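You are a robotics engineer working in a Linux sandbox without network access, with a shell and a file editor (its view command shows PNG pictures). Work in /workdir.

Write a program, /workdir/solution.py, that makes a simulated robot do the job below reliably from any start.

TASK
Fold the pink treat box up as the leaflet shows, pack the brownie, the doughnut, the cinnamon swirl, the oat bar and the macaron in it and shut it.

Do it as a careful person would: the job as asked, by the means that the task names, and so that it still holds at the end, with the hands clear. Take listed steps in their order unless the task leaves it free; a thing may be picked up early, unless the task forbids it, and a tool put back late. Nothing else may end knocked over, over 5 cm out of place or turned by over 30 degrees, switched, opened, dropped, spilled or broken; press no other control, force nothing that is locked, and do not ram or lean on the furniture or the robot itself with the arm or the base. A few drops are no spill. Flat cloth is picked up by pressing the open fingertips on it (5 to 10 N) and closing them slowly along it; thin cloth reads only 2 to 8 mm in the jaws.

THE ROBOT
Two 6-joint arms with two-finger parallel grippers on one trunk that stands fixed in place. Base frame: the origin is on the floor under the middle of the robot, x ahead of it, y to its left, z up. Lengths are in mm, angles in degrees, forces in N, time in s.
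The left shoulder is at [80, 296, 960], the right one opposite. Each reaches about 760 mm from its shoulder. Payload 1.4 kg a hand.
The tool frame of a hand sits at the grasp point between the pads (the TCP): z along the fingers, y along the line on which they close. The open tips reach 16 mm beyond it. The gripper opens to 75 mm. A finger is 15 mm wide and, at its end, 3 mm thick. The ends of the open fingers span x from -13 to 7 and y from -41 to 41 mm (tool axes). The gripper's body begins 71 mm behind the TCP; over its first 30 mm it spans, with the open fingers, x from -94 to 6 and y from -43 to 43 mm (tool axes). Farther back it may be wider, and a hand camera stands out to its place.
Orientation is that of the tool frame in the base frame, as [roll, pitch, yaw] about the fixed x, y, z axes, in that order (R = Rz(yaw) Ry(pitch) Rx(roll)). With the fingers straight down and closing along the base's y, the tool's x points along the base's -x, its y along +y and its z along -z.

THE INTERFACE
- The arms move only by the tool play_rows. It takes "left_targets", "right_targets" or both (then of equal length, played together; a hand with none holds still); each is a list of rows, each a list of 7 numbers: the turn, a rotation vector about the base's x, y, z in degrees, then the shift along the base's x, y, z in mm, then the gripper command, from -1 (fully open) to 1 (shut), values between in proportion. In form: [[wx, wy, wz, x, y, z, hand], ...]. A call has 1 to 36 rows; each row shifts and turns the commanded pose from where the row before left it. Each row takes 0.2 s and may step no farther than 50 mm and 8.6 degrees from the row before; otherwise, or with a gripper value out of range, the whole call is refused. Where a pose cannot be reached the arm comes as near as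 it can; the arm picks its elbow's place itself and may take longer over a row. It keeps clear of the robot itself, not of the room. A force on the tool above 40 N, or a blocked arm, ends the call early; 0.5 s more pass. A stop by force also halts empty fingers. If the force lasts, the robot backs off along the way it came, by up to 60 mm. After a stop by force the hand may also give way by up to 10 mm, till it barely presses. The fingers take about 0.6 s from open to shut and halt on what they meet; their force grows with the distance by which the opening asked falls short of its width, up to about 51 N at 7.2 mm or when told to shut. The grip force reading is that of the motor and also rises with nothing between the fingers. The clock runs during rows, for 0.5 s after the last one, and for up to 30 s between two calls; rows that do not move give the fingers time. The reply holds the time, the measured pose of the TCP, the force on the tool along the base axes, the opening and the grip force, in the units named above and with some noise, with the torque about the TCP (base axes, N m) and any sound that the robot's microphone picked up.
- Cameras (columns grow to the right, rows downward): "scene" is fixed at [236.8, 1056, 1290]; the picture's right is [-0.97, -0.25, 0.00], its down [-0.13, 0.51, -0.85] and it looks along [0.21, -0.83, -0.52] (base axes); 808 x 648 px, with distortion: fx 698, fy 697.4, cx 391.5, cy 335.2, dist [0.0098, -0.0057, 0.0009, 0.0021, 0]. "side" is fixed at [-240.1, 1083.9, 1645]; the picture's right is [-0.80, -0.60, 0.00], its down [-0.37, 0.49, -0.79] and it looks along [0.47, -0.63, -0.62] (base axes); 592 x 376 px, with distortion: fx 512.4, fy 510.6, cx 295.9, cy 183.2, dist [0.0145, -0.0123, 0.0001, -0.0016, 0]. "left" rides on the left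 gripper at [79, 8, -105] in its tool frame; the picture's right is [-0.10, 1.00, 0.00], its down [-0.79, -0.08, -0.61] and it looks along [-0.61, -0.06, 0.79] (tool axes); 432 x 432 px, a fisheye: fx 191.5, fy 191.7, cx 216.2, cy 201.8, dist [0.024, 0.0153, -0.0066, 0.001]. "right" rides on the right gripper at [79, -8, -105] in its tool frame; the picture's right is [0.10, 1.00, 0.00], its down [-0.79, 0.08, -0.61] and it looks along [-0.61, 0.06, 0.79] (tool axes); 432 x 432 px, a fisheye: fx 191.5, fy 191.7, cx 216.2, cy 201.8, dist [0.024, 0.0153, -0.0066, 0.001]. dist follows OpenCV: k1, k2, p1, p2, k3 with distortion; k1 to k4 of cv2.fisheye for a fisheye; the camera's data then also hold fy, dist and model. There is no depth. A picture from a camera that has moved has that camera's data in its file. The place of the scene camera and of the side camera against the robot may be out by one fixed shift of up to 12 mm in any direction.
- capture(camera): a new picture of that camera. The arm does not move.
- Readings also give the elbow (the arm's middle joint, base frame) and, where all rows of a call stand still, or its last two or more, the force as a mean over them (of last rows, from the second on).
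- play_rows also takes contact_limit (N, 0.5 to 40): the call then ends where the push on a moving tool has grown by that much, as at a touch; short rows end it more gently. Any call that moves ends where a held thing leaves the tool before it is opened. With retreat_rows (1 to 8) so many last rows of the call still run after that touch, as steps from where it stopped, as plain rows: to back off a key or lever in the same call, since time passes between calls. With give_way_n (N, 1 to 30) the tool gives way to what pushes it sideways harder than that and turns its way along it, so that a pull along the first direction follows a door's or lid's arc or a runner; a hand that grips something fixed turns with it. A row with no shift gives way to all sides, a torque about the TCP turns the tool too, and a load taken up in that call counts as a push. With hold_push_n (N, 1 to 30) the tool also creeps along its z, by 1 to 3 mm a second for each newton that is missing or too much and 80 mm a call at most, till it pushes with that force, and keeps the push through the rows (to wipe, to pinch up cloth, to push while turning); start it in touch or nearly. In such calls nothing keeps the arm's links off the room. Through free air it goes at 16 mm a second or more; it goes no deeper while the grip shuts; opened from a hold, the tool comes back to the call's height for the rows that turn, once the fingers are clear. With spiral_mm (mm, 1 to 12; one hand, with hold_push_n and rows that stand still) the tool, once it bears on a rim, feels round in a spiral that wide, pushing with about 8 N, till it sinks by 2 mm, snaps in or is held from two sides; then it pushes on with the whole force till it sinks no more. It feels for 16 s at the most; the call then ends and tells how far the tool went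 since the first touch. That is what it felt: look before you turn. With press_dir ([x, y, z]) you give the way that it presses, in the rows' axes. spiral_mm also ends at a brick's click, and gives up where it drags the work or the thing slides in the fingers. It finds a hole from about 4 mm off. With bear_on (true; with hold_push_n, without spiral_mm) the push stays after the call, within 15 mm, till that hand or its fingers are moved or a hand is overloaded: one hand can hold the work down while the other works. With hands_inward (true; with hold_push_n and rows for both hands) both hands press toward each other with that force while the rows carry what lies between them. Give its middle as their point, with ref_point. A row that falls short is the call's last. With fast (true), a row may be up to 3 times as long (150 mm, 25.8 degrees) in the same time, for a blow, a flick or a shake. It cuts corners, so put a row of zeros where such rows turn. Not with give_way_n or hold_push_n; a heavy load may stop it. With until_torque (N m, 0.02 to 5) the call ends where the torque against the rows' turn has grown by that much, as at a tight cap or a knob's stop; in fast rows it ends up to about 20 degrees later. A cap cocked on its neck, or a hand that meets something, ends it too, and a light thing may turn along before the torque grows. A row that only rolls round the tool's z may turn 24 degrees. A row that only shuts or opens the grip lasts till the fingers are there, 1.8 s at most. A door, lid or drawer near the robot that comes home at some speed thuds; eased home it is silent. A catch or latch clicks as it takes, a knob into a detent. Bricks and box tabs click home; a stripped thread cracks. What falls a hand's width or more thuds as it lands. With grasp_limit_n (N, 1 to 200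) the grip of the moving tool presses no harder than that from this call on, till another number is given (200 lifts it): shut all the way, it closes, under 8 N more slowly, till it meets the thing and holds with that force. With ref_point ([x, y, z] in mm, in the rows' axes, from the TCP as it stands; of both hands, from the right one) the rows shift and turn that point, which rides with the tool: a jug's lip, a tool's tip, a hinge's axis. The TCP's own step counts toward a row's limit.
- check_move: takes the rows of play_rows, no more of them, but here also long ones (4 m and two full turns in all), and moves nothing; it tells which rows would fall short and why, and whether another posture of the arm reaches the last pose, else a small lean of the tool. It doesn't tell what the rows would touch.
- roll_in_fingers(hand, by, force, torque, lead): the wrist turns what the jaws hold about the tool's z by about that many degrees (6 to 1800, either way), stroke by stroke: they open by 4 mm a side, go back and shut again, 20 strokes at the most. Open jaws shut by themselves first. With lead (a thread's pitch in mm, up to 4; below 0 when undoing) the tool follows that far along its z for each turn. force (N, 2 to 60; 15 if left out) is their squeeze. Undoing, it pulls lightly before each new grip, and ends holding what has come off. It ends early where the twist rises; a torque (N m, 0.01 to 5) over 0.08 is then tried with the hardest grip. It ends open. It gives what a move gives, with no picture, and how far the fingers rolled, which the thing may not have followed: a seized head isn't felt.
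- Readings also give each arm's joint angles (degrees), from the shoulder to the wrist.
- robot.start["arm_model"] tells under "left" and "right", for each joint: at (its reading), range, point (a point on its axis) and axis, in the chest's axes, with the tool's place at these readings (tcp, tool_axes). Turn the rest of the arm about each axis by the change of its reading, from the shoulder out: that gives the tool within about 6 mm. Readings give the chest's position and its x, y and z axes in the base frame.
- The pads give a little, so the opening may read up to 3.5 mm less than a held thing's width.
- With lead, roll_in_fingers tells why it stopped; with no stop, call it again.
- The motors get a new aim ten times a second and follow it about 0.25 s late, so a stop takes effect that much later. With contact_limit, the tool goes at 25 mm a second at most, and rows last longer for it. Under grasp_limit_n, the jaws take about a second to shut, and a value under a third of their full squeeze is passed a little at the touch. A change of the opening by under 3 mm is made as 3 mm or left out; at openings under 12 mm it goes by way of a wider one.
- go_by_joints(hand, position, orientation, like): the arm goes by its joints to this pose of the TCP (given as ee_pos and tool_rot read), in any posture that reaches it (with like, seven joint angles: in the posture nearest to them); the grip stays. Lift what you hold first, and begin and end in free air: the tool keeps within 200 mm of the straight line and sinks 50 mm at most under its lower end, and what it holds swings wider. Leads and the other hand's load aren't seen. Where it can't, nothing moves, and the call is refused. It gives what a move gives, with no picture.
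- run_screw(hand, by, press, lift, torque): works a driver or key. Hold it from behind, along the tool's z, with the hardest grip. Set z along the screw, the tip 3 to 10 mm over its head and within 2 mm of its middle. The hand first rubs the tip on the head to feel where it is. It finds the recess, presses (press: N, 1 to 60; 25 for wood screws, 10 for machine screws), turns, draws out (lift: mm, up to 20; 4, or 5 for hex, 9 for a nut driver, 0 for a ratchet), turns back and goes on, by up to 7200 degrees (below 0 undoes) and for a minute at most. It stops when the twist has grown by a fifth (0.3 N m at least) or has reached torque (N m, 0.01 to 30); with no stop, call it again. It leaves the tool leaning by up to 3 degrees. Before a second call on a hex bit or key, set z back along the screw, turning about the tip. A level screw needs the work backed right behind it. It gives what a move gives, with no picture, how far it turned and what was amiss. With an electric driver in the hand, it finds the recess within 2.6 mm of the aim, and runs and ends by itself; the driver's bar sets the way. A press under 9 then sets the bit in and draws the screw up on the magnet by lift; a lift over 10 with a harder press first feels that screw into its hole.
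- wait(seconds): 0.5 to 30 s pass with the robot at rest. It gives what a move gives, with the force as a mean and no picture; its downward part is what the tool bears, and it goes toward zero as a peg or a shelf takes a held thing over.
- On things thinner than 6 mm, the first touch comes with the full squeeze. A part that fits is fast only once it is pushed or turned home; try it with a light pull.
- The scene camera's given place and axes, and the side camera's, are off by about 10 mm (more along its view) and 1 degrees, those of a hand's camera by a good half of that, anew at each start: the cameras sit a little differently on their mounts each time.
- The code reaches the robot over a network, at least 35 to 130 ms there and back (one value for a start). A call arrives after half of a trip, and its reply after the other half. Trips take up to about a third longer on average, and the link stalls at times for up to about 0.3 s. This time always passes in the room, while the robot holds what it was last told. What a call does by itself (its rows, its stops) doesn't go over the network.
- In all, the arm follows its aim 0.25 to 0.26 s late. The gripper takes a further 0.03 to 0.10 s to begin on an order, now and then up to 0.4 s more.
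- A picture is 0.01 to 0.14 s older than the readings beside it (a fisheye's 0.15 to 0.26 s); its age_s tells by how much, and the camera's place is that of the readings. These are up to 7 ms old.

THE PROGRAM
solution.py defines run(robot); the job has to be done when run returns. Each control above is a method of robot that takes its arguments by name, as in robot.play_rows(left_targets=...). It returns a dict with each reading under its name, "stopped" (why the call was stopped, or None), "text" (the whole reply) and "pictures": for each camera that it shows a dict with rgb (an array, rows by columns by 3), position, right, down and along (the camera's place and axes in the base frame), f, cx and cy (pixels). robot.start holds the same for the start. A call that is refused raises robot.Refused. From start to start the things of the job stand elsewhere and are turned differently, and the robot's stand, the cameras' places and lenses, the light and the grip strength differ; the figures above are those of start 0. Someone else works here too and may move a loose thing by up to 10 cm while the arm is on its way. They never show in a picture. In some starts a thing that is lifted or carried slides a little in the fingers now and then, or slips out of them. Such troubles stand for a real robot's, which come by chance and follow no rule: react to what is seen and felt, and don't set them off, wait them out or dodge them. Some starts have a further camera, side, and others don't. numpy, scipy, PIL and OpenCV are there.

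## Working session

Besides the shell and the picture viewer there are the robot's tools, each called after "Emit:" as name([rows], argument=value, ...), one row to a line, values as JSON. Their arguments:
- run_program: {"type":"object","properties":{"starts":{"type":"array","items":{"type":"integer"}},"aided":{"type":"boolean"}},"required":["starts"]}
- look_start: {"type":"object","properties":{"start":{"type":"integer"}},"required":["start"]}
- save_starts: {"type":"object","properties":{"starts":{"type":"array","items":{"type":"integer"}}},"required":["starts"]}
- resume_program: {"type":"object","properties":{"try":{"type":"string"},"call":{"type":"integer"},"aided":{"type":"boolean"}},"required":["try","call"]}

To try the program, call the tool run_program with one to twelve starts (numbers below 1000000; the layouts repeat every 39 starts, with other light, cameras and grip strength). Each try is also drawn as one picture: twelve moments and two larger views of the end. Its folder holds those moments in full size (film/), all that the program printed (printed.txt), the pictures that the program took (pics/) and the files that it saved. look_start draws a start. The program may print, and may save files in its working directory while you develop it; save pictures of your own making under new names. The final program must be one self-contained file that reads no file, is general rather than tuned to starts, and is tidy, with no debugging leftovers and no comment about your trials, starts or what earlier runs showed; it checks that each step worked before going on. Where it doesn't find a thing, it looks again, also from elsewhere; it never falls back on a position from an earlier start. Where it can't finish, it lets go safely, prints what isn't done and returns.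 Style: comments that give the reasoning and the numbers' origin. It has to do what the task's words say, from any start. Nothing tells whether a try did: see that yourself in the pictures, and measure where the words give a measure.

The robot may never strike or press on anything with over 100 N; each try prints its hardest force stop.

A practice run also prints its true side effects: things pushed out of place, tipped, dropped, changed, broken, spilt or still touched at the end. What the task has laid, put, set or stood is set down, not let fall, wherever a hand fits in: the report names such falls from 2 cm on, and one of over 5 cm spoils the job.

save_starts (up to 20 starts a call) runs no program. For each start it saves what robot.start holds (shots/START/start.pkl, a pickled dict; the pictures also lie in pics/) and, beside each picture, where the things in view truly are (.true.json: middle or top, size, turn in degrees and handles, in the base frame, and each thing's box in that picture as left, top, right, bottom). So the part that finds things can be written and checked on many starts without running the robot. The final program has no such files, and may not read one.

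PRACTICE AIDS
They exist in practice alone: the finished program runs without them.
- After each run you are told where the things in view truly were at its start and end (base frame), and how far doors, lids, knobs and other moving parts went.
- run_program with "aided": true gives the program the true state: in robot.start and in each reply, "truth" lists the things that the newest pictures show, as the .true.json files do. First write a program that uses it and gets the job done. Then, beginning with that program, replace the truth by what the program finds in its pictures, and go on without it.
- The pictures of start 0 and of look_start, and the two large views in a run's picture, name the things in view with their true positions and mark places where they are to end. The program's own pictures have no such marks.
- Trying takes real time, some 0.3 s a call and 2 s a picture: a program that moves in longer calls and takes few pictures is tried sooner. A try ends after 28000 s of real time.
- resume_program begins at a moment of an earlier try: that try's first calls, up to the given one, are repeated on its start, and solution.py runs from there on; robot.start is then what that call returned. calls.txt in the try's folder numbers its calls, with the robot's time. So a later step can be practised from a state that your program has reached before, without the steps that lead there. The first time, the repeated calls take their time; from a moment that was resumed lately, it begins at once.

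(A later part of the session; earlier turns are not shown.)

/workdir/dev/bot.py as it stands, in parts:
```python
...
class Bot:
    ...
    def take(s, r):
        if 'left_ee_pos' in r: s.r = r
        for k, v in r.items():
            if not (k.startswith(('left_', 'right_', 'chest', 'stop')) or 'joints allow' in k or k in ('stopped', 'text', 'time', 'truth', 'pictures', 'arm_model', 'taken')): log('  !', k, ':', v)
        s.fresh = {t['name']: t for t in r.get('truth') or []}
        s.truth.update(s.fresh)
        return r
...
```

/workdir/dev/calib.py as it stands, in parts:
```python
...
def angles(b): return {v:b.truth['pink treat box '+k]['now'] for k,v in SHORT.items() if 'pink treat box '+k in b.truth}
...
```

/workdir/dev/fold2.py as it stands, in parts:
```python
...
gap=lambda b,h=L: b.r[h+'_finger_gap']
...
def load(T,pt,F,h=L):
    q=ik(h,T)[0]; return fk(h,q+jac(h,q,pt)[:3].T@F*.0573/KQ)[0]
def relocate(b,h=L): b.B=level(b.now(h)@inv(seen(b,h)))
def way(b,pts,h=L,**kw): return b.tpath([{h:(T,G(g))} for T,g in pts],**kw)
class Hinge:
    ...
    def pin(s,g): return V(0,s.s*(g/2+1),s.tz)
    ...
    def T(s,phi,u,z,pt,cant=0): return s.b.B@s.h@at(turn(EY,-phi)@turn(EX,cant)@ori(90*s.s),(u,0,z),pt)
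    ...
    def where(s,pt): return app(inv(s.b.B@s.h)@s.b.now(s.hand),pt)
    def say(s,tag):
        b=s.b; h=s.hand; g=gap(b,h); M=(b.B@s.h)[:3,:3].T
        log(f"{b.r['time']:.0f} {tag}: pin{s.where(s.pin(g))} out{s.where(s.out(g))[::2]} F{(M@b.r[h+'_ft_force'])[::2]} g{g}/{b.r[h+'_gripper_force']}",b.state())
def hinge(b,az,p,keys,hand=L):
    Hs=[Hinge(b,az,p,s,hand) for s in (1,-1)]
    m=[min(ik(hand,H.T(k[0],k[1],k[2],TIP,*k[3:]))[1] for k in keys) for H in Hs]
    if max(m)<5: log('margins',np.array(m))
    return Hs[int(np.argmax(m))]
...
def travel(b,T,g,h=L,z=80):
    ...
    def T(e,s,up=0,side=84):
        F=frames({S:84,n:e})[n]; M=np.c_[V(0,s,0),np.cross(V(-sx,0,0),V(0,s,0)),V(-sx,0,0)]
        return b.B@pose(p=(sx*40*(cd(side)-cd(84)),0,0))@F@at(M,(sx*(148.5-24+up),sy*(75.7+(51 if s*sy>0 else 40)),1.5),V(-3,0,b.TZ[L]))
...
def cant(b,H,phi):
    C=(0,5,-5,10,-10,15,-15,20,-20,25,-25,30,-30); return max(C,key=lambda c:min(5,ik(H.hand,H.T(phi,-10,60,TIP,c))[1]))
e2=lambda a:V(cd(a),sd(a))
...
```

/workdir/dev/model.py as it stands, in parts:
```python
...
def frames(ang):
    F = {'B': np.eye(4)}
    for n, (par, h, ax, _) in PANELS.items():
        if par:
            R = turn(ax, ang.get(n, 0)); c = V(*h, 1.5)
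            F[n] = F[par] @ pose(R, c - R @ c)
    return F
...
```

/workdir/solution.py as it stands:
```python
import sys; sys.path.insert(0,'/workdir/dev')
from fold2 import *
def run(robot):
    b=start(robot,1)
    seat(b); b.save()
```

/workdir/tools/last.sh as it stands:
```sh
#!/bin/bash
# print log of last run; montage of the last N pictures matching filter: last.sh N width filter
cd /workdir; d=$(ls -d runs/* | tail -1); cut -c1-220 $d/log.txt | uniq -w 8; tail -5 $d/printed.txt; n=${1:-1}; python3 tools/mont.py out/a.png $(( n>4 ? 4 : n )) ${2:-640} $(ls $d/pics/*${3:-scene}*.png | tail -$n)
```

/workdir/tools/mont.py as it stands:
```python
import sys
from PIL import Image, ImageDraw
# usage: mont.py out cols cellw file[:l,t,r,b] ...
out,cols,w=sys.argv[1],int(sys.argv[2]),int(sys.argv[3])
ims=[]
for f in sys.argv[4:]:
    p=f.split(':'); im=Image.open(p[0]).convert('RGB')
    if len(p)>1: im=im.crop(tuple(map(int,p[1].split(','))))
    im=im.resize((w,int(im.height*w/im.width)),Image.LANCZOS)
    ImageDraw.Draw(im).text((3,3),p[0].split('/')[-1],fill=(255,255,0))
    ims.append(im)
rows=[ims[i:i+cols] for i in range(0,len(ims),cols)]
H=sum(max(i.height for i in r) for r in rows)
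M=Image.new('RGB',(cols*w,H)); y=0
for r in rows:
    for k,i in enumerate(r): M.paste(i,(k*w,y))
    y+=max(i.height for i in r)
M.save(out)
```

View /workdir/out/a.png

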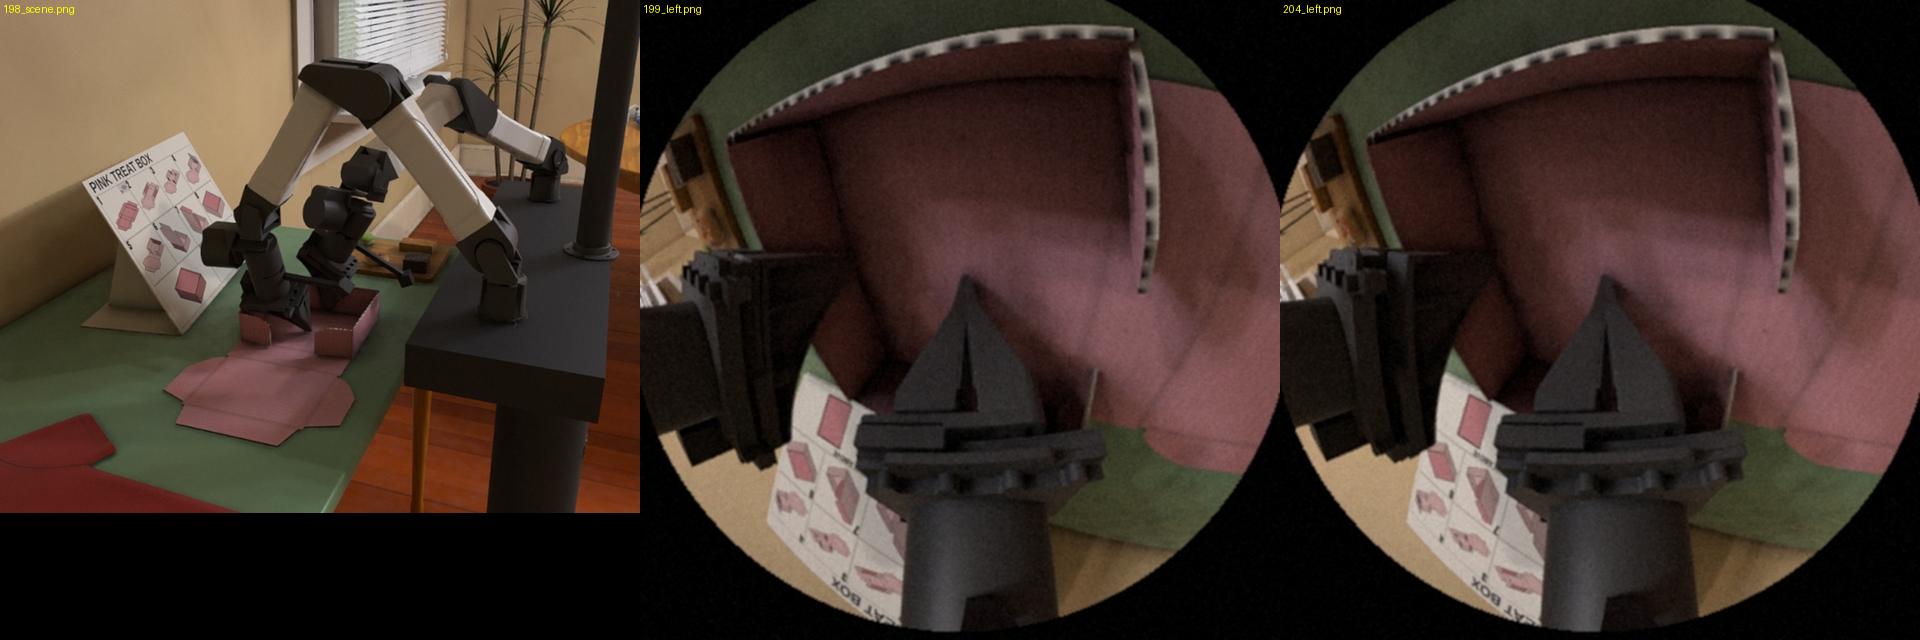

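```bash
cd /workdir
cat >> dev/fold2.py <<'E'
def away(b):
    H=hinge(b,-90,(0,-79),[(-35,120,5),(-35,-20,75),(0,0,15,20)],R); c=cant(b,H,0)
    way(b,[(H.T(0,u,z,H.pin(75),c),75) for u,z in ((-30,35),(-38,55),(-32,75),(-20,95),(-10,125))],R,step=12); H.say('off')
    travel(b,at(ori(0),(330,-200,900)),75,R,130)
def roll(b,X=-55):
    H=hinge(b,-90,(X,-79),[(0,0,100),(0,0,15,-25)]); A=angles(b); F=frames(A)['IW']
    u,_,z=app(inv(H.h)@F,V(0,-139-36,0)); log(A,u,z)
    travel(b,H.T(0,u,z+30,H.pin(75)),75,L,130); relocate(b)
    way(b,[(H.T(0,u,z,H.pin(75)),75),(H.T(0,-30,58,H.pin(75)),75),(H.T(0,-36,50,H.pin(70)),70)],step=8); H.say('on')
    for i in range(8):
        g=gap(b); u,_,z=H.where(H.pin(g)); ab=180+np.degrees(np.arctan2(60-z,-u-2))
        if ab>238: break
        u,z=V(-2,60)+38*e2(ab+2); g=-u+5
        way(b,[(load(H.T(0,u,z,H.pin(g)),H.pin(g),V(0,0,cd(ab))*20),g)]*8,step=6,dstep=4); H.say(f'press {ab:.0f}')
    way(b,[(H.T(0,3-g/2,z,TIP),g) for z,g in [(22,24),(18,18),(15,12),(15,10),(15,10)]]); H.say('shut'); b.cap('scene')
    for c,z in ((-15,15),(-22,15),(-26,15),(-29,14),(-31,11),(-33,8)):
        way(b,[(H.T(0,-3,z,TIP,c),10)]*4,step=6,dstep=4); H.say(f'cant {c} {b.r["left_ft_torque"]}')
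        if b.r['left_ft_force'][2]>22: break
    b.cap('scene'); b.take(b.robot.wait(seconds=4)); H.say('held')
    way(b,[(H.T(0,-3,18,TIP,-15),10)]+[(H.T(0,-3,18,TIP,-15),30)]*3); H.say('open'); b.cap('scene')
E
sed -i 's/seat(b)/away(b); roll(b)/' solution.py
```

```text
(no output)
```

Emit:
resume_program(try="047_start1", call=151, aided=true)

```text
start 1: the program ran to its end; ended at 332 s after 17 calls; force stops 2, the hardest at 68 N; side effects: treat box roll is still touched; treat box inner is still touched; treat box left front ear is still touched; treat box does not stay where it was left; picture: runs/049_start1/film.png
truly, at the start (base frame, mm): pink treat box middle [395.0, 230.0, 741.0], turned -2.0 degrees; brownie middle [275.0, -77.0, 766.0], turned -86.0 degrees; pink treat box inside top [395.0, 232.0, 743.0], turned -2.0 degrees; doughnut middle [359.0, -76.0, 763.0], turned -90.0 degrees; cinnamon swirl middle [445.0, -76.0, 763.0], turned -50.0 degrees; oat bar middle [299.0, -180.0, 763.0], turned -3.0 degrees; macaron middle [419.0, -179.0, 764.0], turned -90.0 degrees; pink treat box front wall middle [391.0, 124.0, 741.0], turned to -0.0 degrees (shut 90.0, open 0.0); pink treat box wall top middle [390.0, 95.0, 741.0], turned to -0.0 degrees (shut 90.0, open 0.0); pink treat box left front ear middle [268.0, 130.0, 741.0], turned to -0.0 degrees (shut 90.0, open 0.0); pink treat box left side middle [272.0, 235.0, 741.0], turned to 0.0 degrees (shut 90.0, open 0.0); pink treat box inner wall middle [389.0, 65.0, 741.0], turned to -0.0 degrees (shut 90.0, open 0.0); pink treat box right front ear middle [514.0, 120.0, 741.0], turned to -0.0 degrees (shut 90.0, open 0.0); pink treat box right side middle [518.0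, 225.0, 741.0], turned to 0.0 degrees (shut 90.0, open 0.0); pink treat box back wall middle [400.0, 336.0, 741.0], turned to -0.0 degrees (shut 90.0, open 0.0); pink treat box left back ear middle [277.0, 340.0, 741.0], turned to 0.0 degrees (shut 90.0, open 0.0)
truly, at the end (base frame, mm): pink treat box middle [380.0, 278.0, 772.0], turned 5.0 degrees; brownie middle [275.0, -77.0, 766.0], turned -86.0 degrees; pink treat box inside top [380.0, 279.0, 774.0], turned 5.0 degrees; doughnut middle [359.0, -76.0, 763.0], turned -90.0 degrees; cinnamon swirl middle [445.0, -76.0, 763.0], turned -50.0 degrees; oat bar middle [299.0, -180.0, 763.0], turned -3.0 degrees; macaron middle [419.0, -179.0, 764.0], turned -90.0 degrees; pink treat box left front ear middle [302.0, 180.0, 775.0], turned to 75.6 degrees (shut 90.0, open 0.0); pink treat box wall top middle [391.0, 166.0, 781.0], turned to 5.4 degrees (shut 90.0, open 0.0); pink treat box inner wall middle [390.0, 168.0, 809.0], turned to 48.9 degrees (shut 90.0, open 0.0); pink treat box front wall middle [389.0, 187.0, 760.0], turned to 67.1 degrees (shut 90.0, open 0.0); pink treat box left side middle [270.0, 259.0, 793.0], turned to 57.0 degrees (shut 90.0, open 0.0); pink treat box right front ear middle [463.0, 200.0, 772.0], turned to 82.3 degrees (shut 90.0, open 0.0); pink treat box left back ear middle [288.0, 331.0, 838.0], turned to 78.1 degrees (shut 90.0, open 0.0); pink treat box right side middle [484.0, 278.0, 796.0], turned to 75.3 degrees (shut 90.0, open 0.0); serving board middle [358.0, -132.0, 746.0], turned -90.0 degrees
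truly, parts that move: pink treat box front wall turns from 90 (shut) to 0 (open) degrees: -0 at the start, -0 to 89.5 on the way, 67.1 at the end; pink treat box wall top turns from 90 (shut) to 0 (open) degrees: -0 at the start, -0 to 13 on the way, 5.4 at the end; pink treat box left front ear turns from 90 (shut) to 0 (open) degrees: -0 at the start, -0 to 90.3 on the way, 75.6 at the end; pink treat box left side turns from 90 (shut) to 0 (open) degrees: 0 at the start, 0 to 79.8 on the way, 57 at the end; pink treat box inner wall turns from 90 (shut) to 0 (open) degrees: -0 at the start, -0 to 104.3 on the way, 48.9 at the end; pink treat box right front ear turns from 90 (shut) to 0 (open) degrees: -0 at the start, -0 to 90.3 on the way, 82.3 at the end; pink treat box right side turns from 90 (shut) to 0 (open) degrees: 0 at the start, 0 to 81.4 on the way, 75.3 at the end; pink treat box back wall turns from 90 (shut) to 0 (open) degrees: -0 at the start, -0 to -0 on the way, 0 at the end
```

```bash
cd /workdir && tools/last.sh 3 640 scene
```

```text
margins [  2.7 -20.3]
305 off: pin[ 22.4 -24.3 102.4] out[ 97.6 112.8] F[-4.  -0.8] g75.0/0.0 box 381,231,741,2,t0 FW=50 WT=2 IW=59 LFE=79 LBE=79 RBE=79 LS=80 RS=80
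{'FW': 50.2, 'WT': 2.5, 'IW': 58.6, 'LFE': 78.8, 'RFE': 79.3, 'LBE': 79.0, 'RBE': 79.4, 'LS': 79.6, 'RS': 80.2, 'BW': 0.0} 26.498461808679515 81.8649451680518
314 on: pin[-48.9   9.2  39.9] out[21.6 34. ] F[0.9 1. ] g69.8/0.3 box 383,247,742,1,t0 FW=50 WT=2 IW=58 LFE=79 RFE=79 LBE=79 LS=80 RS=80
317 press 203: pin[-46.3  17.9  26. ] out[-3.7 23.2] F[0.4 1. ] g41.7/0.4 box 386,271,742,0,t0 FW=50 WT=2 IW=58 LFE=79 RFE=79 LBE=79 LS=79 RS=80
320 press 218: pin[-42.5  17.   18.4] out[-4.8 15.9] F[-0.1  1.5] g36.8/0.7 box 386,275,742,0,t0 FW=48 WT=2 IW=61 LFE=77 RFE=79 LBE=79 LS=79 RS=80
STOP stopped in row 4 (left hand): the held thing left the tool; the commanded pose i
321 press 226: pin[-38.3  16.5  17.2] out[-5.3 14.9] F[0.1 4.3] g32.1/11.5 box 386,278,744,0,t2 FW=46 WT=2 IW=61 LFE=76 RFE=79 LBE=79 LS=78 RS=80
STOP stopped in row 5 (left hand): the held thing left the tool; the commanded pose i
322 press 230: pin[-24.7   7.2  23.5] out[ 6.6 23.5] F[ 1.1 -0.8] g30.3/0.4 box 378,266,743,1,t1 FW=49 WT=2 IW=58 LFE=74 RFE=79 LBE=79 LS=75 RS=80
324 shut: pin[-21.8   5.4  23.4] out[-1.9 22.4] F[-1.9 27.1] g18.9/57.3 box 376,263,744,2,t2 FW=62 WT=7 IW=44 LFE=78 RFE=82 LBE=78 LS=69 RS=78
STOP stopped in row 3 (left hand): the force on the tool passed its limit at 47 N (th
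326 cant -15 [0.38, -2.98, -0.19]: pin[-22.5  10.8  36.6] out[-8.  35.3] F[ 2.9 22.9] g13.5/26.6 box 377,261,749,3,t4 FW=68 WT=4 IW=31 LFE=79 RFE=83 LBE=78 LS=65 RS=77
330 held: pin[-22.3  12.2  35.8] out[-7.9 34.5] F[ 0.5 22.7] g13.5/25.9 box 378,261,748,3,t3 FW=68 WT=4 IW=31 LFE=79 RFE=83 LBE=78 LS=65 RS=77
STOP stopped in row 3 (left hand): the force on the tool passed its limit at 68 N (th
331 open: pin[-30.6   9.2  35.9] out[ 0.1 32.8] F[ 0.7 -0.5] g29.8/0.0 box 394,276,742,-1,t0 FW=41 WT=2 IW=59 LFE=62 RFE=79 LBE=78 LS=66 RS=77
```

```bash
cd /workdir; wc dev/*.py tools/*; ls runs | tail -5
```

```text
   90   775  6323 dev/bot.py
   38   122  2186 dev/calib.py
   30   315  1770 dev/cam.py
   98   359  6082 dev/fold.py
  284   994 19469 dev/fold2.py
   53   503  2907 dev/kin.py
  136  1388  8353 dev/model.py
   11    40   741 tools/chk.py
   33   133  2292 tools/fitguard.py
   12    35   812 tools/kq.py
    3    54   325 tools/last.sh
   21    59   791 tools/layouts.py
   18    60   692 tools/mont.py
   12    48   652 tools/table.py
   19    67  1207 tools/top.py
  858  4952 54602 total
045_start1
046_start1
047_start1
048_start1
049_start1
```

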